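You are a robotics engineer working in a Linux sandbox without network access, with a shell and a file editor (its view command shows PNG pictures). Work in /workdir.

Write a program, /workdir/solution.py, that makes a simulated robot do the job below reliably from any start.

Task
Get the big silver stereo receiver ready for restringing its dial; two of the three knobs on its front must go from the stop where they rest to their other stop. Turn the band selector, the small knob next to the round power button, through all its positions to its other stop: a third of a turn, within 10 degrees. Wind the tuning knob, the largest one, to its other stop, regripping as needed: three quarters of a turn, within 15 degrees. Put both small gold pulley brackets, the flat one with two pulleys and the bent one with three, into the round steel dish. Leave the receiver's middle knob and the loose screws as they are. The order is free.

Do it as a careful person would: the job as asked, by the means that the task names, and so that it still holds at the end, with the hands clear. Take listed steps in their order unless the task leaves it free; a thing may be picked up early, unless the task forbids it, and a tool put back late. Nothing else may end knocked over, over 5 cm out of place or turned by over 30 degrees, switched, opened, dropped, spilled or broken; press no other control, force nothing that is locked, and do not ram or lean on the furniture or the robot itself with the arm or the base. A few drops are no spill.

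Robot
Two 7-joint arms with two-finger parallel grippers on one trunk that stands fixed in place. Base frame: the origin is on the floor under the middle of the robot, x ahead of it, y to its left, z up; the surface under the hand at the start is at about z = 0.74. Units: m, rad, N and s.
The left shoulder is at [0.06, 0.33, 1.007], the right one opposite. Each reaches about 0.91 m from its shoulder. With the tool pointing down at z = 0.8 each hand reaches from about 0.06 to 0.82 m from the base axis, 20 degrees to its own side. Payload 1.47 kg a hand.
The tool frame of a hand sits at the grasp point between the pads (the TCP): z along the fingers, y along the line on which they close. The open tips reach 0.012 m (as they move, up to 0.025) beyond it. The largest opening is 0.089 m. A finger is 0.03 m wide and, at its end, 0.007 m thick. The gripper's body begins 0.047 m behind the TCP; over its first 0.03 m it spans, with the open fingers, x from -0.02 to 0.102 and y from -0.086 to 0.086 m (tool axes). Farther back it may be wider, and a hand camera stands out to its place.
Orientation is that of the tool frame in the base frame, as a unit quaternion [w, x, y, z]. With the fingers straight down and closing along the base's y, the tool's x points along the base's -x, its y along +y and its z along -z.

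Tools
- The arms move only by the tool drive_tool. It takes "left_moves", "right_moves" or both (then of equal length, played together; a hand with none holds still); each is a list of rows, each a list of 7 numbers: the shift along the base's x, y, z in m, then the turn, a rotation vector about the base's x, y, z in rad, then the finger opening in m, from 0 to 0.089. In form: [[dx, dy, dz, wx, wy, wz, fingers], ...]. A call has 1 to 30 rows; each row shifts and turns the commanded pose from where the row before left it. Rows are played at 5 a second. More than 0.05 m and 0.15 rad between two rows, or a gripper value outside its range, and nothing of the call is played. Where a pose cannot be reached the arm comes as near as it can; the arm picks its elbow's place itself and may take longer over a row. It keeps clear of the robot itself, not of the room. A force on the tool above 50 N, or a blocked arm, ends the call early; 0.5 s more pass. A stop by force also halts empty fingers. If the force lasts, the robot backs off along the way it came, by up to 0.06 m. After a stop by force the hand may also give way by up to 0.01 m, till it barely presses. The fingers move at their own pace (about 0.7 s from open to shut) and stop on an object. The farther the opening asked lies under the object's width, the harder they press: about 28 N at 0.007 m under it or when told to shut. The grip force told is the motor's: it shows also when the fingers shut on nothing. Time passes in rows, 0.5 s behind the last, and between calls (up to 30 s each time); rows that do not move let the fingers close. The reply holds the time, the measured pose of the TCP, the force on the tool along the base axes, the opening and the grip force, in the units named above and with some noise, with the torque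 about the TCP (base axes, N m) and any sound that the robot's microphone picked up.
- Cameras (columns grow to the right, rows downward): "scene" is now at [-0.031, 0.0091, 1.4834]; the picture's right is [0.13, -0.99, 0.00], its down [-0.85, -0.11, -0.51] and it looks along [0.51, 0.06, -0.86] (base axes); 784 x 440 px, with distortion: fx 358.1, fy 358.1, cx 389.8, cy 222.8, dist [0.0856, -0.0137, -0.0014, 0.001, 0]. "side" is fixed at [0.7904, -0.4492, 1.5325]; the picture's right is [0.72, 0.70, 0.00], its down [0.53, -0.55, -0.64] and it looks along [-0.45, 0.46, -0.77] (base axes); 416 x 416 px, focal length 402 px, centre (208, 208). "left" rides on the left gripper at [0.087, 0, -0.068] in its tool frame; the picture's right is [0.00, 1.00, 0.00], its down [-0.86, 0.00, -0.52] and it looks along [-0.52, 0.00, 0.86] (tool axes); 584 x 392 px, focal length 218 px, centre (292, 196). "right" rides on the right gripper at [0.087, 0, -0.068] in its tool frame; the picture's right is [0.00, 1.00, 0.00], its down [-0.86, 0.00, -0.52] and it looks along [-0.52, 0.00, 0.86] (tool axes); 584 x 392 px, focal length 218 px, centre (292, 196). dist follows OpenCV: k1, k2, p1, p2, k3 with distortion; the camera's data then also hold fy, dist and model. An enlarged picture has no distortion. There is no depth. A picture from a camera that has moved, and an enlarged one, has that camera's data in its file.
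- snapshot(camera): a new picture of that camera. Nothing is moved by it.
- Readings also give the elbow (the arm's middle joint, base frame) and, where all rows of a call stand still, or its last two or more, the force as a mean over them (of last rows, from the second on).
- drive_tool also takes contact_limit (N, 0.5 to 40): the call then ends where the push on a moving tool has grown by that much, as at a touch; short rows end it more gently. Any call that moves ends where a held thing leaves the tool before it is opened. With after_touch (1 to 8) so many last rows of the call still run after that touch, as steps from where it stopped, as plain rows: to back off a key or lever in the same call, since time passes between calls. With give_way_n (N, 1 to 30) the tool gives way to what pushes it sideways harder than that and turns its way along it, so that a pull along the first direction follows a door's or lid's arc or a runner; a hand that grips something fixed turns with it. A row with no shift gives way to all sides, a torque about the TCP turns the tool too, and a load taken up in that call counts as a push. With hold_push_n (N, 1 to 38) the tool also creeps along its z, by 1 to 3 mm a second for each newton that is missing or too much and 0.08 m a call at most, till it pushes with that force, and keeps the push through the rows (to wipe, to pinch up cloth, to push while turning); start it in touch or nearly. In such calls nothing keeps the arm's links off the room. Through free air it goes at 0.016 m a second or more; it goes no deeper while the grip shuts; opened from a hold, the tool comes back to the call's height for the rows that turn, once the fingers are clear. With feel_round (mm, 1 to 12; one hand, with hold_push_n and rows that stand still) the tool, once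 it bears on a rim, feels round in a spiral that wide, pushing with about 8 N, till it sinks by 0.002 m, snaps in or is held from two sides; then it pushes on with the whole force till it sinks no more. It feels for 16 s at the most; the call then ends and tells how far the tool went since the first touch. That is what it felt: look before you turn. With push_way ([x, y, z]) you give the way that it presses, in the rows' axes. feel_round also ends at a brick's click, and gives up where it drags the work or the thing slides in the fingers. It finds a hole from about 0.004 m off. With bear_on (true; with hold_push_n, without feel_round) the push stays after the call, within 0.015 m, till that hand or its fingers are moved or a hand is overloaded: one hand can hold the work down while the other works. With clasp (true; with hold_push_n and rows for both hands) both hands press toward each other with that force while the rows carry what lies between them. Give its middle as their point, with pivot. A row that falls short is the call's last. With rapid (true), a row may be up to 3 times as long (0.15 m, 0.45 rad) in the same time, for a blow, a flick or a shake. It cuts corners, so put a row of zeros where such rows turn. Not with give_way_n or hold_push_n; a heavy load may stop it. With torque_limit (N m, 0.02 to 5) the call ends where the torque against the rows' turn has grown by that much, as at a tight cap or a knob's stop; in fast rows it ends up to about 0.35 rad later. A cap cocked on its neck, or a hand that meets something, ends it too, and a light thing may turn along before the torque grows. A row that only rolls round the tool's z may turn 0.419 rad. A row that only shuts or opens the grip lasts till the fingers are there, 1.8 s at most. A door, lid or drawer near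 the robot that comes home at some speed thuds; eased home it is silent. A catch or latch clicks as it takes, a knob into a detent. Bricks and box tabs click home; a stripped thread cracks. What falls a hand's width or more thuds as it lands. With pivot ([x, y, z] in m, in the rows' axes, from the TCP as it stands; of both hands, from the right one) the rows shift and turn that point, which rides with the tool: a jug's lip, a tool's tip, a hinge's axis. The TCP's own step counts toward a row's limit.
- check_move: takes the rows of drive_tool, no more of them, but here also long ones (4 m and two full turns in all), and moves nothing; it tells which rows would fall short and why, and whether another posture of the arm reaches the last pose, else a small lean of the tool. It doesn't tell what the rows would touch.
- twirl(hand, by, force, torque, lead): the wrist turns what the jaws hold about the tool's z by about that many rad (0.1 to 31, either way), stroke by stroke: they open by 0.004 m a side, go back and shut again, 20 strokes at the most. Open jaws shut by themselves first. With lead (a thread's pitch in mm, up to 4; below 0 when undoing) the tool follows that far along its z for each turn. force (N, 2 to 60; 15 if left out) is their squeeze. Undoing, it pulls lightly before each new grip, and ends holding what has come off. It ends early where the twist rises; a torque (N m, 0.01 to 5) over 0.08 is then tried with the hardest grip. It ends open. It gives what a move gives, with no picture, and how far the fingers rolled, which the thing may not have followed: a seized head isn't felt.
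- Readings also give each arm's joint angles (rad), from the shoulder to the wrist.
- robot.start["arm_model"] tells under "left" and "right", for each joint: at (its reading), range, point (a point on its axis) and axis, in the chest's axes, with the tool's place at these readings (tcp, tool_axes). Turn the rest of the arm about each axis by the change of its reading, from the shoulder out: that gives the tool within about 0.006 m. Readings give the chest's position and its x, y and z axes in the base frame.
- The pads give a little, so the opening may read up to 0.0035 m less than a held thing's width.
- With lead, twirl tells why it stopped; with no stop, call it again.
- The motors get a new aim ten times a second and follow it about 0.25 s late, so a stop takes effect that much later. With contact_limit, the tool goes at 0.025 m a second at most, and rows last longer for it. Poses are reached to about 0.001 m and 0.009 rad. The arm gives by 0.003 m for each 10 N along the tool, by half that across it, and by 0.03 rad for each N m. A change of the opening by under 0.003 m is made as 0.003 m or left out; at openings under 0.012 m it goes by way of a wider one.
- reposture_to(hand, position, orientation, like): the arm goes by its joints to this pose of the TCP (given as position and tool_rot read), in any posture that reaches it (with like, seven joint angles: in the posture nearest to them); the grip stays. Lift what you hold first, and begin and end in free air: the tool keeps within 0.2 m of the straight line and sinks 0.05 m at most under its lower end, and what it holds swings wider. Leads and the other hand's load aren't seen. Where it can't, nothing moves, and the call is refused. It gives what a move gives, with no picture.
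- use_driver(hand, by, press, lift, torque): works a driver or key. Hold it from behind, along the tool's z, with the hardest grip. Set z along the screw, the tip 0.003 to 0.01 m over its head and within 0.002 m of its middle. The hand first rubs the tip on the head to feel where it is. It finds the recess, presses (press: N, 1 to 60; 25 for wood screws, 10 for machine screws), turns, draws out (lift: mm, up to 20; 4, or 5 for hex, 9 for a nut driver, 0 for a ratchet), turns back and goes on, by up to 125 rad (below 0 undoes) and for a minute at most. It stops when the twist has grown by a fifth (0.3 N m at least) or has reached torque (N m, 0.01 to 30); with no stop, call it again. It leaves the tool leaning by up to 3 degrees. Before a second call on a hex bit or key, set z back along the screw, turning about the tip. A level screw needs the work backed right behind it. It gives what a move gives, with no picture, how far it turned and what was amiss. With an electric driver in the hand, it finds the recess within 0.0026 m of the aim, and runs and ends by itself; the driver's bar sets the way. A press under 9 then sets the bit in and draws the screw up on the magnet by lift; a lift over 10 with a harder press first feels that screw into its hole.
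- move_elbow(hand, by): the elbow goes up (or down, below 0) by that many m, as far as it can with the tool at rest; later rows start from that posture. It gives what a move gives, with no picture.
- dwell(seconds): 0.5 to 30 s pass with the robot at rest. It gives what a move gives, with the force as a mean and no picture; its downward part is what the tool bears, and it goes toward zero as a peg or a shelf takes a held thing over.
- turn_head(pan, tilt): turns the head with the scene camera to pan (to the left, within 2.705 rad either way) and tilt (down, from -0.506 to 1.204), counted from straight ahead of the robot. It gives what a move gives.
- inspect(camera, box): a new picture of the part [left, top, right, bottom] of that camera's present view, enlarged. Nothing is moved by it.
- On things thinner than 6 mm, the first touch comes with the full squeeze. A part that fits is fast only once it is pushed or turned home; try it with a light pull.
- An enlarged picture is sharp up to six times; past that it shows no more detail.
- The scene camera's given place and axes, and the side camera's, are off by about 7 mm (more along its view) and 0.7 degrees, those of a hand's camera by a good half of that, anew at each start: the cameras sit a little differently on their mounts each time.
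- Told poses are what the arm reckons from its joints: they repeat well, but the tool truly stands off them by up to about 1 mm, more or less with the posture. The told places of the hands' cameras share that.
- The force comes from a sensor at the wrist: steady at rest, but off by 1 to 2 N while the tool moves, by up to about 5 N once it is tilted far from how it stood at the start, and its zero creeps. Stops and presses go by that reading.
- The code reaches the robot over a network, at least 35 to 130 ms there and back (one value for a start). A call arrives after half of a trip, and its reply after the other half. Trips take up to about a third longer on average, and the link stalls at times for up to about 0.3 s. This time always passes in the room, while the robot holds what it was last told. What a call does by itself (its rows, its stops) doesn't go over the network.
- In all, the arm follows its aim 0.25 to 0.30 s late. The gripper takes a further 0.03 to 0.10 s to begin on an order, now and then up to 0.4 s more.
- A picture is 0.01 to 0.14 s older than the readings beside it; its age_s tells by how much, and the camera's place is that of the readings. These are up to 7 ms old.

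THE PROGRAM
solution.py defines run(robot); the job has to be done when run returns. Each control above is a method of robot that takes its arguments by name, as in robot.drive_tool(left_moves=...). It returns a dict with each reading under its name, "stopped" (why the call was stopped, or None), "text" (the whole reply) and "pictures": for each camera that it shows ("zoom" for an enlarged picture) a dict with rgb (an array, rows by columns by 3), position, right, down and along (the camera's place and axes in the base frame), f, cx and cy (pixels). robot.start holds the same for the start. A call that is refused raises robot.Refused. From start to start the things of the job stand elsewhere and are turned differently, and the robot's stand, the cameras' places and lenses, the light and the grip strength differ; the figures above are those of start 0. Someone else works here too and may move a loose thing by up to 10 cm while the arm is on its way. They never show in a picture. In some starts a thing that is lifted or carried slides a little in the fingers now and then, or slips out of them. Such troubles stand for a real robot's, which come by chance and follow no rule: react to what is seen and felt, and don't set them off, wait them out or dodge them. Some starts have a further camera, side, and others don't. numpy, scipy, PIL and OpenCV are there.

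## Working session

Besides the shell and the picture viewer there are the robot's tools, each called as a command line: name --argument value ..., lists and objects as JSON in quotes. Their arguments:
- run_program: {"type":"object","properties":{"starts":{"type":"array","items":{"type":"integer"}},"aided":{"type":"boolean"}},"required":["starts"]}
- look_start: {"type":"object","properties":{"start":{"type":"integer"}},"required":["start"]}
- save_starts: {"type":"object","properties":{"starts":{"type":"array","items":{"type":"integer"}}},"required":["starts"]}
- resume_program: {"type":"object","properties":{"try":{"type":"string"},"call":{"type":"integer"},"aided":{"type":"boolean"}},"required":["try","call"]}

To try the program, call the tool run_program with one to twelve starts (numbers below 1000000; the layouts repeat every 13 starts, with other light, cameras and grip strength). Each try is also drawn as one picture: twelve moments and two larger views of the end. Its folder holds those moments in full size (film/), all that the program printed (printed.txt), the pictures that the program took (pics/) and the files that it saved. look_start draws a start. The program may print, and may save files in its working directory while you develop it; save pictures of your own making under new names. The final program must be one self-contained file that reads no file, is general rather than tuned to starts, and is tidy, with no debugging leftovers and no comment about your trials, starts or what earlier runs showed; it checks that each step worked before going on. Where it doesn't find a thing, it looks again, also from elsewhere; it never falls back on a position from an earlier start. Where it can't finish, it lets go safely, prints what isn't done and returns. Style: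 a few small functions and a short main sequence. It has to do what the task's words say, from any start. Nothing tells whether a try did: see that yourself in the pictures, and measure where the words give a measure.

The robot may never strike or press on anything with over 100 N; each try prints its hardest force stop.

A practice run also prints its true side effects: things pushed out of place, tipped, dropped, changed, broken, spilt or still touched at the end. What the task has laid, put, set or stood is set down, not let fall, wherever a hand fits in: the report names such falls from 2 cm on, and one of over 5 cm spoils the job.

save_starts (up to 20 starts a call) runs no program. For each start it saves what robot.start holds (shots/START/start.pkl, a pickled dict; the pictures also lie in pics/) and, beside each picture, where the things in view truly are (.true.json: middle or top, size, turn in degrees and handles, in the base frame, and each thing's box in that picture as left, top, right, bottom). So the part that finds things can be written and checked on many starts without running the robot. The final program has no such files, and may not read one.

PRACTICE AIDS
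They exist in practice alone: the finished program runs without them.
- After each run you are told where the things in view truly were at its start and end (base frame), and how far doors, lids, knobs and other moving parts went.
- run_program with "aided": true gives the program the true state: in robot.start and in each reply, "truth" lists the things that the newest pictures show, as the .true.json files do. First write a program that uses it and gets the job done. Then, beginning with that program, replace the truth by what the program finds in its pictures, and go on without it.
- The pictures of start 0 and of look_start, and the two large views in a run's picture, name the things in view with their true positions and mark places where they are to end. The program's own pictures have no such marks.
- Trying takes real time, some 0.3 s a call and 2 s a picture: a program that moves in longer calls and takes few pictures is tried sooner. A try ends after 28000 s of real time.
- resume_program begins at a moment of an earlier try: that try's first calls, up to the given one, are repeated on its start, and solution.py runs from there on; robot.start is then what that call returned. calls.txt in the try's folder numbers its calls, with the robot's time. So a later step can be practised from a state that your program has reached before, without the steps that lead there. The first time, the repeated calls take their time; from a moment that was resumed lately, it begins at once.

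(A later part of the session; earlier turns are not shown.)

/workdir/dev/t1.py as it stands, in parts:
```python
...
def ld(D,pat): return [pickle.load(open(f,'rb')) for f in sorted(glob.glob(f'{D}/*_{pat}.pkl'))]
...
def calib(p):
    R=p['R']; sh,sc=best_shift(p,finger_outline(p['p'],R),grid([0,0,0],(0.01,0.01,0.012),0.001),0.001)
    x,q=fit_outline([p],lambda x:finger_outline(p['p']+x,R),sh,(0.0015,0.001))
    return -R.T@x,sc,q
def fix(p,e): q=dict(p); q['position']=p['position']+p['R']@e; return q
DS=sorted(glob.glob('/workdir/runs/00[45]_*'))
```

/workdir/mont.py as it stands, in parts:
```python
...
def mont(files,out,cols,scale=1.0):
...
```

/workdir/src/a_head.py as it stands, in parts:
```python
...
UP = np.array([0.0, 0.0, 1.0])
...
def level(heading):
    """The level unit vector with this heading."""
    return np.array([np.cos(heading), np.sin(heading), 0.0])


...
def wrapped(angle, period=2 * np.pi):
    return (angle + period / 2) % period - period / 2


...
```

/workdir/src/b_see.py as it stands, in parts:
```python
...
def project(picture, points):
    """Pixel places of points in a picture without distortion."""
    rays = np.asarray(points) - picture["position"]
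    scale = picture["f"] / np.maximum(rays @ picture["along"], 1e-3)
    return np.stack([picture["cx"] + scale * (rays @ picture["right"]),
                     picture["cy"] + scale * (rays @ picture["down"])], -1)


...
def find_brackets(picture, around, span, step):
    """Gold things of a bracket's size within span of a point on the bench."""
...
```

View /workdir/v/a.png

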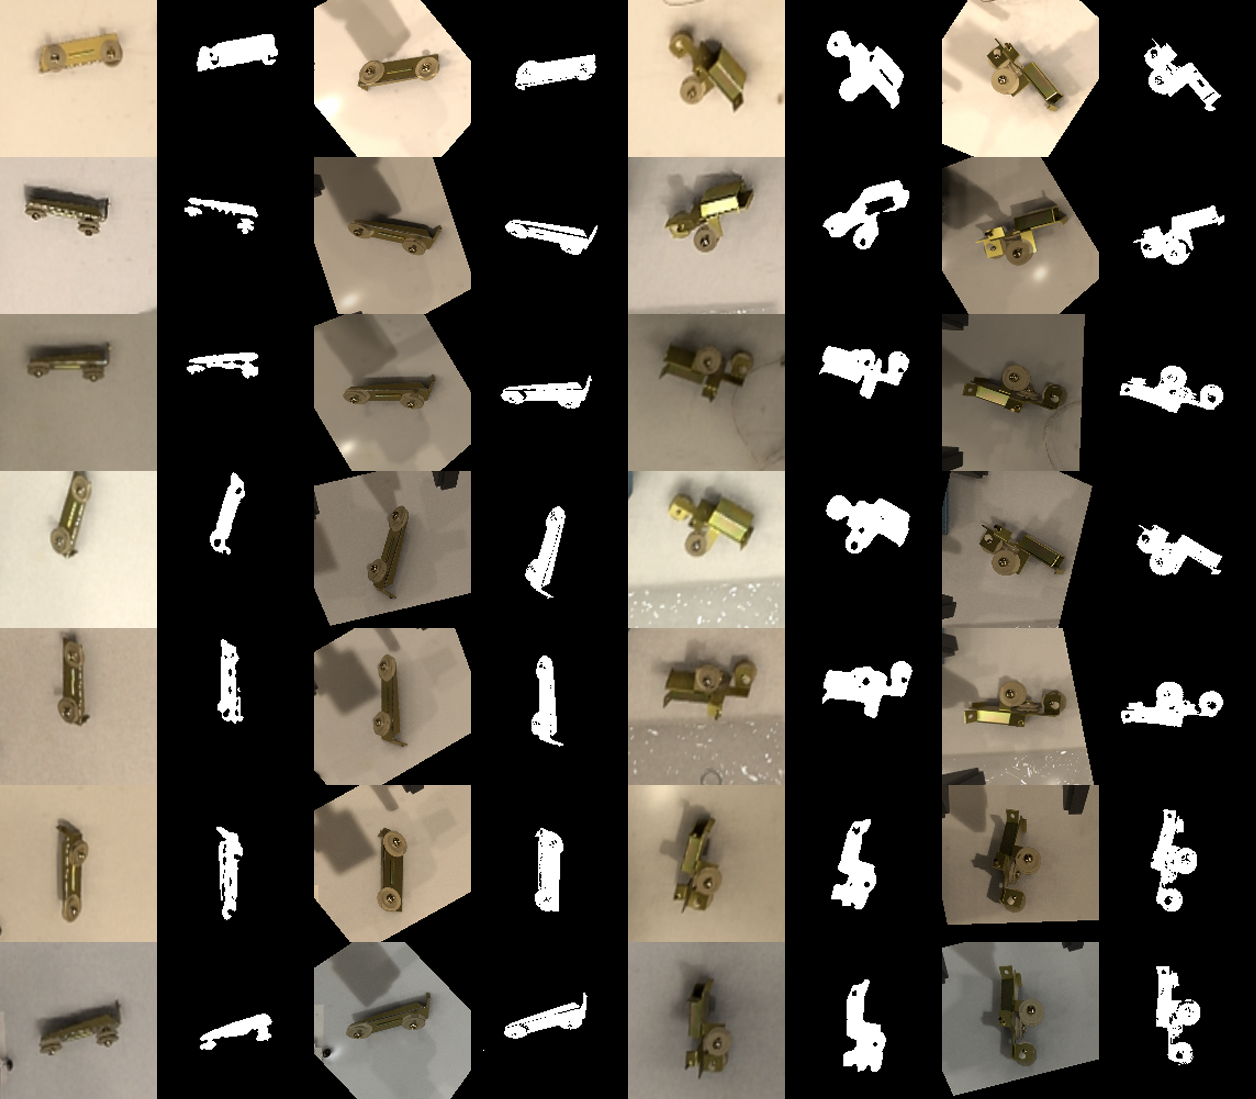

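```bash
cd /workdir; ls; ls src dev runs; cat src/a_head.py; cat src/b_see.py
```

```text
camchk.py
dev
mont.py
pics
pk.py
runs
shots
solution.py
src
start0
summ.py
v
dev:
ba.py
base.py
e1.py
e2.py
e3.py
fing.py
kin.py
meas.py
t1.py
t2.py
t3.py

runs:
002_start0
003_start0
004_start3
004_start7
005_start10
005_start14
005_start17
005_start22
005_start6

src:
a_head.py
b_see.py
"""Get the stereo receiver ready for restringing its dial.

The left hand turns the band selector and the tuning knob to their other stops,
the right hand puts the two gold pulley brackets into the steel dish.
Lengths are in m and angles in rad, in the robot's base frame.
"""
from collections import namedtuple

import cv2
import numpy as np
from scipy.ndimage import gaussian_filter1d, map_coordinates
from scipy.optimize import least_squares
from scipy.spatial.transform import Rotation

UP = np.array([0.0, 0.0, 1.0])
BENCH = 0.74                                # rough height of the bench; the receiver tells the exact one

# The hand, in the tool's axes.
CAMERA_PLACE = np.array([0.087, 0.0, -0.068])
CAMERA_VIEW = np.array([-0.517, 0.0, 0.856])
FINGER_CORNER = np.array([-0.015, 0.0, 0.024])   # tip corner on the side away from the camera
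FINGER_REACH = 0.025
WIDE_OPEN = 0.089
WRIST_RANGE = 2.8

# The receiver's front, measured from the middle of its black dial window.
WINDOW_HALF = (0.070, 0.015)
WINDOW_HEIGHT = 0.1123                      # over the bench
FRONT_SPAN = (-0.225, 0.185)                # its left and right end
Knob = namedtuple("Knob", "name right up depth diameter mark_radius stops")
KNOBS = (                                   # stops: where the index mark points, clockwise from the top
    Knob("band selector", -0.0585, -0.0623, 0.0205, 0.030, 0.0107, np.radians([-135, -15])),
    Knob("tuning knob", 0.1165, -0.0483, 0.0205, 0.047, 0.0170, np.radians([-135, 135])),
)

DISH_RADIUS, DISH_FLOOR_RADIUS, DISH_HEIGHT = 0.074, 0.062, 0.042

Panel = namedtuple("Panel", "centre heading")       # heading: the way into the receiver's front
Bracket = namedtuple("Bracket", "centre yaw length width")


class Trouble(Exception):
    """A step didn't work."""


# ---------------------------------------------------------------- geometry

def level(heading):
    """The level unit vector with this heading."""
    return np.array([np.cos(heading), np.sin(heading), 0.0])


def rotation(vector):
    return Rotation.from_rotvec(vector).as_matrix()


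def wrapped(angle, period=2 * np.pi):
    return (angle + period / 2) % period - period / 2


def tool_axes(heading, dip=np.pi / 2):
    """The fingers point along heading, dip below level; the camera is behind and below them."""
    z = level(heading) * np.cos(dip) - UP * np.sin(dip)
    y = level(heading + np.pi / 2)
    return np.column_stack([np.cross(y, z), y, z])


def grid(centre, spans, step):
    """Points round centre, step apart, as far as spans along x, y and z."""
    ticks = [step * np.arange(-round(span / step), round(span / step) + 1) for span in spans]
    return np.asarray(centre) + np.stack(np.meshgrid(*ticks, indexing="ij"), -1)


# ---------------------------------------------------------------- seeing

def project(picture, points):
    """Pixel places of points in a picture without distortion."""
    rays = np.asarray(points) - picture["position"]
    scale = picture["f"] / np.maximum(rays @ picture["along"], 1e-3)
    return np.stack([picture["cx"] + scale * (rays @ picture["right"]),
                     picture["cy"] + scale * (rays @ picture["down"])], -1)


def sample(picture, image, points):
    """Values of an image (one channel of the picture's size) at points; nan outside it."""
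    pixels = project(picture, points) - 0.5
    return map_coordinates(image, [pixels[..., 1], pixels[..., 0]], order=1, cval=np.nan)


def log_grey(picture):
    return np.log(cv2.GaussianBlur(picture["rgb"].mean(2), (0, 0), 0.7) + 10)


def edge_steps(picture, outline, shifts, gap):
    """For each shift of an outline and each of its points: how much lighter it is outside than inside."""
    points, normals = outline[:2]
    grey, steps = log_grey(picture), []
    for part in np.array_split(shifts, 1 + len(shifts) // 5000):
        at = part[:, None] + points
        steps.append(sample(picture, grey, at + gap * normals) - sample(picture, grey, at - gap * normals))
    return np.nan_to_num(np.concatenate(steps))


def best_shift(picture, outline, shifts, gap, full=0.6):
    """The shift that lays an outline best round a dark shape, and its score (1: the full contrast all round)."""
    shifts = shifts.reshape(-1, 3)
    scores = np.minimum(edge_steps(picture, outline, shifts, gap), full).mean(1) / full
    return shifts[scores.argmax()], scores.max()


def edge_pixels(picture, outline, reach):
    """Where the picture gets lighter most steeply across each point of an outline."""
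    points, normals = outline[:2]
    across = points[:, None] + np.linspace(-reach, reach, 101)[:, None] * normals[:, None]
    profile = np.nan_to_num(sample(picture, picture["rgb"].mean(2), across))
    rise = gaussian_filter1d(profile, 0.0003 / (reach / 50), axis=1, order=1)
    return project(picture, across[np.arange(len(points)), rise.argmax(1)])


def edge_errors(picture, outline, pixels):
    """How far, in mrad, the pixels lie off the lines of an outline."""
    points, _, tangents = outline
    on_line = project(picture, points)
    way = project(picture, points + 0.001 * tangents) - on_line
    off = pixels - on_line
    return 1000 * (off[:, 0] * way[:, 1] - off[:, 1] * way[:, 0]) / np.hypot(*way.T) / picture["f"]


def fit_outline(pictures, outline_at, guess, reaches):
    """Fit outline_at(values) to the pictures' edges. Gives the values and the share of points that fit."""
    for reach in reaches:
        seen = [(picture, edge_pixels(picture, outline_at(guess), reach)) for picture in pictures]
        fit = least_squares(lambda x: np.concatenate([edge_errors(p, outline_at(x), px) for p, px in seen]),
                            guess, loss="soft_l1", f_scale=2.0, x_scale=0.001)
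        guess = fit.x
    return guess, np.mean(np.abs(fit.fun) < 6.0)


def polyline(*sides):
    """Points, outward normals and tangents of straight sides given as (from, to, normal, count)."""
    rows = [(point, normal, np.subtract(end, start) / np.linalg.norm(np.subtract(end, start)))
            for start, end, normal, count in sides for point in np.linspace(start, end, count)]
    return tuple(np.array(column, float) for column in zip(*rows))


def finger_outline(position, axes):
    """The open fingertips as the hand's camera sees them: pad edge, tip and back of each."""
    sides = []
    for s in (1, -1):
        sides += [([-0.010, s * 0.0462, 0.0144], [0.008, s * 0.0462, 0.0144], [0, -s, 0], 8),
                  ([0.0116, s * 0.0485, 0.0144], [0.0116, s * 0.0520, 0.0144], [0.7, 0, 0.7], 6),
                  ([0.0116, s * 0.0533, 0.0080], [0.0116, s * 0.0533, -0.002], [0, s, 0], 6)]
    points, normals, tangents = (part @ axes.T for part in polyline(*sides))
    return position + points, normals, tangents


def window_outline(centre, heading):
    right = level(heading - np.pi / 2)
    half_width, half_height = WINDOW_HALF[0] * right, WINDOW_HALF[1] * UP
    sides = []
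    for s in (1, -1):
        sides += [(s * half_height - 0.9 * half_width, s * half_height + 0.9 * half_width, s * UP, 12),
                  (s * half_width - 0.6 * half_height, s * half_width + 0.6 * half_height, s * right, 6)]
    points, normals, tangents = polyline(*sides)
    return centre + points, normals, tangents


def find_window(picture):
    """The receiver's panel, roughly, from its dial window anywhere over the bench; None if not seen."""
    places = grid([0.62, 0.0, BENCH + WINDOW_HEIGHT], (0.36, 0.66, 0), 0.006).reshape(-1, 3)
    grey = log_grey(picture)
    places = places[sample(picture, grey, places) < np.median(grey) - 0.9]
    if not len(places):
        return None
    tries = [(*best_shift(picture, window_outline(0, heading), places, 0.008, full=1.2), heading)
             for heading in np.radians(np.arange(-60, 61, 3))]
    centre, score, heading = max(tries, key=lambda found: found[1])
    return Panel(centre, heading) if score > 0.7 else None


def circle_scores(picture, points, radius, step):
    """For each point of a level grid: how much of a circle round it runs along edges of the picture."""
    top_view = sample(picture, log_grey(picture), points).astype(np.float32)
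    slope_x, slope_y = np.gradient(top_view)
    slope = np.nan_to_num(slope_x + 1j * slope_y)
    direction = slope ** 2 / (np.abs(slope) ** 2 + 0.04 ** 2)       # the angle doubled: either side may be the dark one
    offsets = grid(np.zeros(3), (radius + 0.006, radius + 0.006, 0), step)[:, :, 0] @ [1, 1j, 0]
    ring = np.exp(-0.5 * ((np.abs(offsets) - radius) / 0.0015) ** 2)
    kernel = ring / ring.sum() * np.exp(2j * np.angle(offsets))
    return sum(cv2.filter2D(part(direction), -1, part(kernel), borderType=cv2.BORDER_CONSTANT)
               for part in (np.real, np.imag))


def find_dish(picture, around, span, step=0.0015):
    """The middle of the dish's floor, from its rim and its floor's edge, within span of a point on the bench."""
    points = grid(around, (span + DISH_RADIUS, span + DISH_RADIUS, 0), step)[:, :, 0]
    scores = (0.7 * circle_scores(picture, points + DISH_HEIGHT * UP, DISH_RADIUS, step)
              + 0.3 * circle_scores(picture, points, DISH_FLOOR_RADIUS, step))
    best = np.unravel_index(scores.argmax(), scores.shape)
    DBG.append((scores.max(),scores[np.linalg.norm(points-points[best],axis=-1)>0.03].max()))
    return points[best] if scores[best] > 0.2 else None


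def gold_mask(picture, points):
    """Which points (a level grid) look gold against the bench's own colour."""
    colour = np.log(cv2.GaussianBlur(picture["rgb"].astype(np.float32), (0, 0), 0.8) + 12)
    red, green, blue = (sample(picture, colour[..., k], points) for k in range(3))
    yellowness, redness = (red + green) / 2 - blue, red - green
    plain = green >= np.nanmedian(green)
    yellowness, redness = yellowness - np.median(yellowness[plain]), redness - np.median(redness[plain])
    return (yellowness > 0.22) & (np.abs(redness) < 0.05 + 0.25 * yellowness)


def find_brackets(picture, around, span, step):
    """Gold things of a bracket's size within span of a point on the bench."""
    points = grid(around + 0.009 * UP, (span, span, 0), step)[:, :, 0]
    mask = gold_mask(picture, points).astype(np.uint8)
    for operation, size in ((cv2.MORPH_OPEN, 0.002), (cv2.MORPH_CLOSE, 0.004)):
        size = 2 * round(size / step / 2) + 1
        mask = cv2.morphologyEx(mask, operation, cv2.getStructuringElement(cv2.MORPH_ELLIPSE, (size, size)))
    found = []
    for contour in cv2.findContours(mask, cv2.RETR_EXTERNAL, cv2.CHAIN_APPROX_NONE)[0]:
        corners = points[0, 0, :2] + step * cv2.boxPoints(cv2.minAreaRect(contour))[:, ::-1]
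        short, long = sorted([corners[1] - corners[0], corners[2] - corners[1]], key=np.linalg.norm)
        length, width = np.linalg.norm(long), np.linalg.norm(short)
        if cv2.contourArea(contour) * step ** 2 > 0.0003 and 0.03 < length < 0.09 and 0.008 < width < 0.06:
            found.append(Bracket(np.append(corners.mean(0), around[2]), np.arctan2(long[1], long[0]), length, width))
    return found


def mark_angle(picture, face, heading, knob):
    """Where the black index mark on a knob's face points, clockwise from the top; None if not seen."""
    right = level(heading - np.pi / 2)
    angles = np.radians(np.arange(-180, 180, 1.0))
    ways = np.sin(angles)[:, None] * right + np.cos(angles)[:, None] * UP
    spots = face + (knob.mark_radius + np.linspace(-0.002, 0.002, 17))[:, None, None] * ways
    grey = log_grey(picture)
    inner, outer = (sample(picture, grey, spots[:, :, None] + radius * ways[::30]) for radius in (0.0006, 0.0022))
    darkness = np.nan_to_num(np.sort(outer, -1)[..., 1] - inner.max(-1)).max(0)
    best = darkness.argmax()
    if darkness[best] < 0.15:
        return None
    near = best + np.arange(-8, 9)
    weights = np.maximum(darkness[near % 360] - darkness[best] / 2, 0)
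    return wrapped(np.radians(np.average(near, weights=weights) - 180))
```

```bash
cd /workdir; cat dev/base.py; echo ------; cat dev/e3.py; echo ------; cat dev/t1.py; echo -----; cat dev/t3.py
```

```text
import pickle
import numpy as np, cv2
from scipy.spatial.transform import Rotation as Rot
np.set_printoptions(precision=4,suppress=True,linewidth=200)
UP=np.array([0,0,1.])
def unit(v):
    v=np.asarray(v,float); return v/np.linalg.norm(v)
def rot(v): return Rot.from_rotvec(v).as_matrix()
def tool_frame(heading,dip):
    """tool pointing along heading, dip below level, camera on top"""
    a=np.array([np.cos(heading),np.sin(heading),0])
    z=a*np.cos(dip)-UP*np.sin(dip); x=a*np.sin(dip)+UP*np.cos(dip)
    return np.column_stack([x,np.cross(z,x),z])
class Arm:
    def __init__(s,robot,hand):
        s.robot=robot; s.hand=hand; s.r=robot.start; s.grip=s.r[hand+'_opening']; s.n=0
    def get(s,k): return np.array(s.r[s.hand+'_'+k])
    @property
    def p(s): return s.get('position')
    @property
    def R(s):
        w,x,y,z=s.get('tool_rot'); return Rot.from_quat([x,y,z,w]).as_matrix()
    def drive(s,rows,**kw):
        s.r=s.robot.drive_tool(**{s.hand+'_moves':[list(map(float,r)) for r in rows]},**kw); s.grip=rows[-1][6]
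        return s.r
    def rows(s,p=None,R=None,grip=None,step=0.04,turn=0.14):
        d=np.zeros(3) if p is None else np.asarray(p)-s.p
        w=np.zeros(3) if R is None else Rot.from_matrix(R@s.R.T).as_rotvec()
        n=int(max(1,np.ceil(np.linalg.norm(d)/step),np.ceil(np.linalg.norm(w)/turn)))
        return [[*(d/n),*(w/n),s.grip if grip is None else grip]]*n
    def go(s,p=None,R=None,grip=None,step=0.04,turn=0.14,**kw):
        rows=s.rows(p,R,grip,step,turn)
        for i in range(0,len(rows),30):
            r=s.drive(rows[i:i+30],**kw)
            if r['stopped']: print('STOP',r['stopped']); break
        return s.r
    def show(s,tag=''):
        print(tag,'t',s.r['t'],'p',s.p,'F',s.get('contact_force'),'T',s.get('ft_torque'),'open',s.get('opening'),'gf',s.get('finger_force'),'q',s.get('joint angles'),'stop',s.r['stopped'])
    def save(s,tag,r,cam):
        pic=dict(r['pictures'][cam]); pic['p']=s.p; pic['R']=s.R; pic['opening']=s.get('opening'); pic['truth']=r.get('truth')
        s.n+=1
        pickle.dump(pic,open(f'{s.n:02d}_{tag}.pkl','wb'))
        return pic
    def snap(s,tag,cam=None):
        cam=cam or s.hand
        return s.save(tag,s.robot.snapshot(camera=cam),cam)
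    def zoom(s,tag,box,cam=None):
        return s.save(tag,s.robot.inspect(camera=cam or s.hand,box=[int(b) for b in box]),'zoom')
def project(pic,P):
    d=np.asarray(P)-pic['position']; z=d@pic['along']
    return np.stack([pic['cx']+pic['f']*(d@pic['right'])/z,pic['cy']+pic['f']*(d@pic['down'])/z],-1)
def under(heading,dip):
    return tool_frame(heading,dip)@np.diag([-1,-1,1.])
------
def run(robot):
    L=Arm(robot,'left'); A=Arm(robot,'right')
    def quat(R): x,y,z,w=Rot.from_matrix(R).as_quat(); return [float(v) for v in(w,x,y,z)]
    def post(arm,p,R,like):
        arm.r=robot.reposture_to(hand=arm.hand,position=list(map(float,p)),orientation=quat(R),like=like)
    post(L,[0.28,0.48,1.02],under(1.2,np.pi/2),[-0.6,-0.5,0,2.3,0,1.35,-2.55])
    post(A,[0.28,-0.48,1.02],under(-1.2,np.pi/2),[-0.6,-0.5,0,2.3,0,1.35,-2.55])
    L.r=A.r=robot.turn_head(pan=0.0,tilt=0.92)
    pic=A.snap('scene','scene')
    T={t['name']:t for t in robot.start['truth']}; T.update({t['name']:t for t in pic['truth']})
    uv=project(pic,[[0.78,0.0,0.74],[0.28,0,0.74]]); h=uv[1,1]-uv[0,1]; 
    A.zoom('sceneL',[390-h*1.6,uv[0,1],392+h*0.18,uv[1,1]],'scene'); A.zoom('sceneR',[390-h*0.3,uv[0,1],392+h*1.48,uv[1,1]],'scene')
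    L.zoom('fingL',[170,170,414,334]); A.zoom('fingR',[170,170,414,334])
    hd=np.radians(22); a=np.array([np.cos(hd),np.sin(hd),0]); r=np.array([a[1],-a[0],0])
    O=np.array(T['receiver band knob']['pivot']); W=O+0.058*r+0.065*UP
    cam=np.array([0.0865,0,-0.0672]); al=np.array([-0.517,0,0.856])
    L.go([0.30,0.2,0.93],under(0.1,np.pi/2+0.4)); L.zoom('fingC',[170,170,414,334])
    L.go([0.42,0.28,1.03],under(hd,1.2))
    for k,(dist,dh,dip,roll) in enumerate([(0.26,0,60,0),(0.18,0.4,60,0),(0.18,-0.3,60,0),(0.2,0,60,0.6),(0.2,0,60,-0.6),(0.2,0,85,0)]):
        R=under(hd+dh,np.radians(dip)); R=rot(R@al*roll)@R
        look=rot(R[:,1]*0.1)@R@al
        L.go(W-dist*look-R@cam,R); L.drive([[0,0,0,0,0,0,L.grip]])
        u,v=project(L.snap('w') if k==0 else robot.snapshot(camera='left')['pictures']['left'],W); s=218*0.1/dist
        L.zoom(f'win{k}',[u-s,v-s*0.8,u+s,v+s*0.8])
    L.zoom('fingL',[170,170,414,334])
    R0=under(hd,np.radians(64))
    for name,D in(('band',0.030,),('tuning',0.047)):
        O=np.array(T[f'receiver {name} knob']['pivot'])
        p0=O-0.007*a-0.002*UP-R0@[-0.015,0,0.024]
        L.go(p0-0.02*a+0.06*UP,R0,D+0.016)
        L.go(p0-0.02*a)
        pic=L.snap(name+'pre'); u,v=project(pic,O-0.02*a); L.zoom(name+'prez',[u-75,v-50,u+75,v+50])
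        L.go(p0-0.02*a+0.06*UP)
    L.go([0.42,0.28,1.03],under(hd,1.2)); L.go([0.28,0.48,1.02],under(1.2,np.pi/2))
    A.go([0.42,-0.1,1.0],under(-0.2,np.pi/2)); A.snap('survey'); A.zoom('fingR',[170,170,414,334])
    for name,dy in (('three pulley bracket',0),('two pulley bracket',90)):
        c=np.array(T[name]['centre']); 
        A.go([c[0],c[1],0.92],under(-0.5,np.pi/2),0.089); A.snap(name[:3]+'hi'); A.zoom(name[:3]+'hiz',[172,60,412,221])
        yaw=np.radians(T[name]['yaw']+dy); yaw=(yaw+1.6+np.pi/2)%np.pi-1.6-np.pi/2
        A.go([c[0],c[1],0.92],under(yaw,np.pi/2),0.045)
        A.go([c[0],c[1],0.83])
        pic=A.snap(name[:3]); u,v=project(pic,c); A.zoom(name[:3]+'z',[u-75,v-50,u+75,v+50])
        A.go([c[0],c[1],0.92]); A.go(None,under(-0.5,np.pi/2))
    c=np.array(T['steel parts dish']['centre'])
    A.go([c[0],c[1],0.92],under(-0.8,np.pi/2),0.02); A.snap('dishhi')
    A.go([c[0],c[1],0.82]); A.snap('dish'); A.snap('scened','scene')
    A.go([c[0]+0.07,c[1]+0.07,0.82]); A.snap('dishoff')
    A.go([c[0]-0.07,c[1]+0.07,0.82]); A.snap('dishoff')
    A.go([c[0],c[1],0.95])
    pickle.dump(T,open('truth.pk','wb'))
------
import sys,glob,pickle,time,json,warnings
exec(open('/workdir/src/a_head.py').read()+open('/workdir/src/b_see.py').read())
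np.set_printoptions(precision=1,suppress=True,linewidth=200)
sys.path.insert(0,'/workdir'); from mont import mont
def ld(D,pat): return [pickle.load(open(f,'rb')) for f in sorted(glob.glob(f'{D}/*_{pat}.pkl'))]
def undist(p):
    K=np.array([[p['f'],0,p['cx']-.5],[0,p['f'],p['cy']-.5],[0,0,1]]); q=dict(p); q['rgb']=cv2.undistort(p['rgb'],K,np.array(p['dist'],float)); return q
def calib(p):
    R=p['R']; sh,sc=best_shift(p,finger_outline(p['p'],R),grid([0,0,0],(0.01,0.01,0.012),0.001),0.001)
    x,q=fit_outline([p],lambda x:finger_outline(p['p']+x,R),sh,(0.0015,0.001))
    return -R.T@x,sc,q
def fix(p,e): q=dict(p); q['position']=p['position']+p['R']@e; return q
DS=sorted(glob.glob('/workdir/runs/00[45]_*'))
-----
DBG=[]
exec(open('/workdir/dev/t1.py').read())
RR=[];ims=[]
for D in DS:
    T=pickle.load(open(D+'/truth.pk','rb')); eR,scR,qR=calib(ld(D,'fingR')[-1]); sc=undist(ld(D,'scene')[0])
    dish=np.array(T['steel parts dish']['centre']); dish[2]=0.74
    t=time.time(); d=find_dish(sc,np.array([0.5,0,0.74]),0.55); print(D[14:],None if d is None else (d-dish)[:2]*1e3,(np.array(DBG[-1])*100).astype(int),'%.1fs'%(time.time()-t),end=' ')
    for p in ld(D,'dishhi')+ld(D,'dish')+ld(D,'dishoff'):
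        dish[:2]=[t for t in p['truth'] if 'dish' in t['name']][0]['centre'][:2]
        d=find_dish(fix(p,eR),dish,0.15); print(None if d is None else (d-dish)[:2]*1e3,(np.array(DBG[-1])*100).astype(int),end=' ')
    print()
    p=fix(ld(D,'dishhi')[0],eR); pts=grid(dish,(0.09,0.09,0),0.0015)[:,:,0]
    RR.append([[circle_scores(p,pts+h*UP,r,0.0015).max() for r in np.arange(0.054,0.08,0.002)] for h in(0.001,0.042)])
    # gold
    for nm in('two','three'):
        c=np.array(T[nm+' pulley bracket']['centre'])
        for p in (ld(D,'sceneR')[0] if c[1]<0.03 else ld(D,'sceneL')[0],fix(ld(D,nm[:3]+'z')[0],eR)):
            pts=grid([c[0],c[1],0.749],(0.05,0.05,0),0.0007)[:,:,0]
            im=np.nan_to_num(np.dstack([sample(p,p['rgb'][...,k].astype(float),pts) for k in(2,1,0)])).astype(np.uint8)
            m=gold_mask(p,pts); ims+=[im,np.dstack([m*255]*3).astype(np.uint8)]
print(np.arange(54,80,2)); print(np.mean(RR,0)*100)
mont(ims,'/workdir/v/a.png',8,1.1)
```

```bash
cd /workdir; python3 - <<'E'
s=open('src/b_see.py').read()
s=s.replace("    DBG.append((scores.max(),scores[np.linalg.norm(points-points[best],axis=-1)>0.03].max()))\n","")
s=s.replace("scores[best] > 0.2 else None","scores[best] > 0.28 else None")
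s=s.replace("((cv2.MORPH_OPEN, 0.002), (cv2.MORPH_CLOSE, 0.004))","((cv2.MORPH_CLOSE, 0.005), (cv2.MORPH_OPEN, 0.002))")
s=s.replace("> 0.0003 and","> 0.00022 and")
open('src/b_see.py','w').write(s)
s=open('src/a_head.py').read()
s=s.replace("0.074, 0.062, 0.042","0.072, 0.066, 0.042")
open('src/a_head.py','w').write(s)
E
cat > dev/t4.py <<'E'
exec(open('/workdir/dev/t1.py').read())
ims=[]
for D in DS:
    T=pickle.load(open(D+'/truth.pk','rb')); eR,scR,qR=calib(ld(D,'fingR')[-1])
    tr={nm:T[nm+' pulley bracket'] for nm in('two','three')}
    print(D[14:],{k:(v['size'],round(v['yaw'])) for k,v in tr.items()})
    for tag,step,span in(('sceneR',0.0015,0.55),('sceneL',0.0015,0.55),('survey',0.001,0.3),('thrhi',0.001,0.15),('thrhiz',0.001,0.15),('thrz',0.0005,0.06),('twohi',0.001,0.15),('twohiz',0.001,0.15),('twoz',0.0005,0.06)):
        p=ld(D,tag)[0]
        if 'scene' not in tag: p=fix(p,eR)
        around=np.array([0.5,0,0.74]) if 'scene' in tag else np.array([0.55,-0.1,0.74]) if tag=='survey' else np.array([*tr['two' if 'two' in tag else 'three']['centre'][:2],0.74])
        out=[]
        for b in find_brackets(p,around,span,step):
            nm=min(tr,key=lambda k:np.linalg.norm(b.centre[:2]-tr[k]['centre'][:2])); d=b.centre[:2]-tr[nm]['centre'][:2]; yaw=np.radians(tr[nm]['yaw'])
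            if np.linalg.norm(d)>0.03: out.append('FALSE(%.2f,%.2f %.0fx%.0f)'%(*b.centre[:2],b.length*1e3,b.width*1e3))
            else: out.append('%s[%.0f %.0f %.0f° %.0fx%.0f]'%(nm[:3],d@level(yaw)[:2]*1e3,d@level(yaw+np.pi/2)[:2]*1e3,np.degrees(wrapped(b.yaw-yaw,np.pi)),b.length*1e3,b.width*1e3))
        print(' ',tag,*out,end=';')
    print()
E
python3 dev/t4.py
```

```text
004_start3 {'two': ([0.034, 0.056, 0.014], 39), 'three': ([0.056, 0.027, 0.027], 57)}
  sceneR thr[-3 6 27° 49x43] two[-13 10 57° 49x19];  sceneL two[-12 11 57° 50x19];  survey thr[-2 3 8° 48x34] two[-6 5 56° 49x12];  thrhi thr[10 1 -12° 33x21];  thrhiz thr[7 1 19° 40x27];  thrz thr[2 -1 -5° 56x29];  twohi;  twohiz two[-2 5 59° 51x15];  twoz two[-2 6 60° 53x18];
004_start7 {'two': ([0.034, 0.056, 0.014], -162), 'three': ([0.056, 0.027, 0.027], 121)}
  sceneR thr[11 9 8° 55x30] two[17 4 58° 44x15];  sceneL two[18 4 53° 44x17];  survey thr[8 2 15° 52x23];  thrhi thr[2 1 -0° 54x23];  thrhiz thr[2 -1 2° 54x28];  thrz thr[3 -3 -6° 57x29];  twohi two[2 1 64° 48x14];  twohiz two[1 1 61° 52x16];  twoz two[-0 0 61° 57x17];
005_start10 {'two': ([0.034, 0.056, 0.014], -149), 'three': ([0.056, 0.027, 0.027], -92)}
  sceneR thr[0 -12 -2° 54x31] two[19 -3 59° 45x15];  sceneL two[19 -2 59° 44x15];  survey thr[1 6 -5° 56x28];  thrhi thr[1 3 -16° 53x27];  thrhiz thr[1 1 -20° 54x28];  thrz thr[3 -2 -17° 64x29];  twohi two[-1 3 59° 50x14];  twohiz two[-2 3 59° 52x16];  twoz two[-0 3 59° 55x16];
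005_start14 {'two': ([0.034, 0.056, 0.014], 103), 'three': ([0.056, 0.027, 0.027], 76)}
  sceneR thr[-1 16 14° 51x36] two[1 23 63° 51x14];  sceneL two[1 24 58° 49x12];  survey thr[2 2 10° 55x29] two[-1 5 56° 47x13];  thrhi thr[1 -3 5° 55x30];  thrhiz thr[1 -3 5° 55x31];  thrz thr[2 -5 -6° 56x29];  twohi two[-1 4 64° 49x14];  twohiz two[-1 3 65° 53x17];  twoz two[-3 0 66° 58x18];
005_start17 {'two': ([0.034, 0.056, 0.014], 120), 'three': ([0.056, 0.027, 0.027], -79)}
  sceneR thr[-5 -9 -3° 57x33] two[4 16 62° 51x15];  sceneL two[4 16 62° 51x15];  survey thr[3 7 -2° 55x29] two[-4 12 60° 41x12];  thrhi thr[9 -2 -20° 38x24];  thrhiz thr[2 0 -18° 55x28];  thrz thr[3 -2 -16° 63x28];  twohi two[-1 5 55° 45x11];  twohiz two[-3 5 65° 51x16];  twoz two[-2 5 66° 58x18];
005_start22 {'two': ([0.034, 0.056, 0.014], -61), 'three': ([0.056, 0.027, 0.027], -178)}
  sceneR two[6 4 61° 57x15] thr[-0 2 -16° 57x25];  sceneL two[5 4 63° 57x15];  survey thr[1 3 -2° 54x25];  thrhi thr[-2 -1 -15° 50x26];  thrhiz thr[-1 -2 -14° 54x27];  thrz thr[1 2 -15° 63x29];  twohi two[-1 5 61° 53x12];  twohiz two[-1 5 60° 54x15];  twoz two[2 3 60° 53x17];
005_start6 {'two': ([0.034, 0.056, 0.014], -136), 'three': ([0.056, 0.027, 0.027], -166)}
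  sceneR two[-6 5 55° 47x17] thr[-3 -1 -19° 58x26];  sceneL two[-5 5 54° 47x17];  survey thr[3 -4 -19° 51x25];  thrhi thr[-0 -1 -16° 50x25];  thrhiz thr[0 -1 -16° 53x26];  thrz thr[3 -1 -15° 63x28];  twohi two[0 1 63° 49x12];  twohiz two[1 1 55° 51x16];  twoz two[-1 2 67° 58x18];
```

```bash
cd /workdir; cat > dev/t5.py <<'E'
exec(open('/workdir/dev/t1.py').read())
ims=[]
for D in DS:
    T=pickle.load(open(D+'/truth.pk','rb')); eR,scR,qR=calib(ld(D,'fingR')[-1])
    for nm in('two','three'):
        c=np.array(T[nm+' pulley bracket']['centre']); c[2]=0.74
        p=fix(ld(D,nm[:3]+'z')[0],eR)
        im=np.ascontiguousarray(p['rgb'][...,::-1])
        for b in find_brackets(p,c,0.06,0.0005):
            u,v=level(b.yaw),level(b.yaw+np.pi/2)
            q=project(p,[b.centre+0.009*UP+i*u*b.length/2+j*v*b.width/2 for i,j in((1,1),(1,-1),(-1,-1),(-1,1))])
            cv2.polylines(im,[q.astype(np.int32)],True,(0,0,255),1)
        ims.append(im)
mont(ims[:12],'/workdir/v/a.png',4,0.65)
E
python3 dev/t5.py; cat mont.py; cat shots/0/pics/000_scene.true.json | python3 -c "
import json,sys
for t in json.load(sys.stdin):
    print(t)" | cut -c1-260
```

```text
import sys,cv2,numpy as np
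def mont(files,out,cols,scale=1.0):
    ims=[cv2.imread(f) if isinstance(f,str) else f for f in files]
    ims=[cv2.resize(i,None,fx=scale,fy=scale,interpolation=cv2.INTER_AREA if scale<1 else cv2.INTER_CUBIC) for i in ims]
    h=max(i.shape[0] for i in ims);w=max(i.shape[1] for i in ims)
    rows=(len(ims)+cols-1)//cols
    M=np.zeros((rows*h,cols*w,3),np.uint8)
    for k,i in enumerate(ims):
        M[k//cols*h:k//cols*h+i.shape[0],k%cols*w:k%cols*w+i.shape[1]]=i
    cv2.imwrite(out,M)
if __name__=='__main__':
    mont(sys.argv[4:],sys.argv[1],int(sys.argv[2]),float(sys.argv[3]))
time_s
things
```

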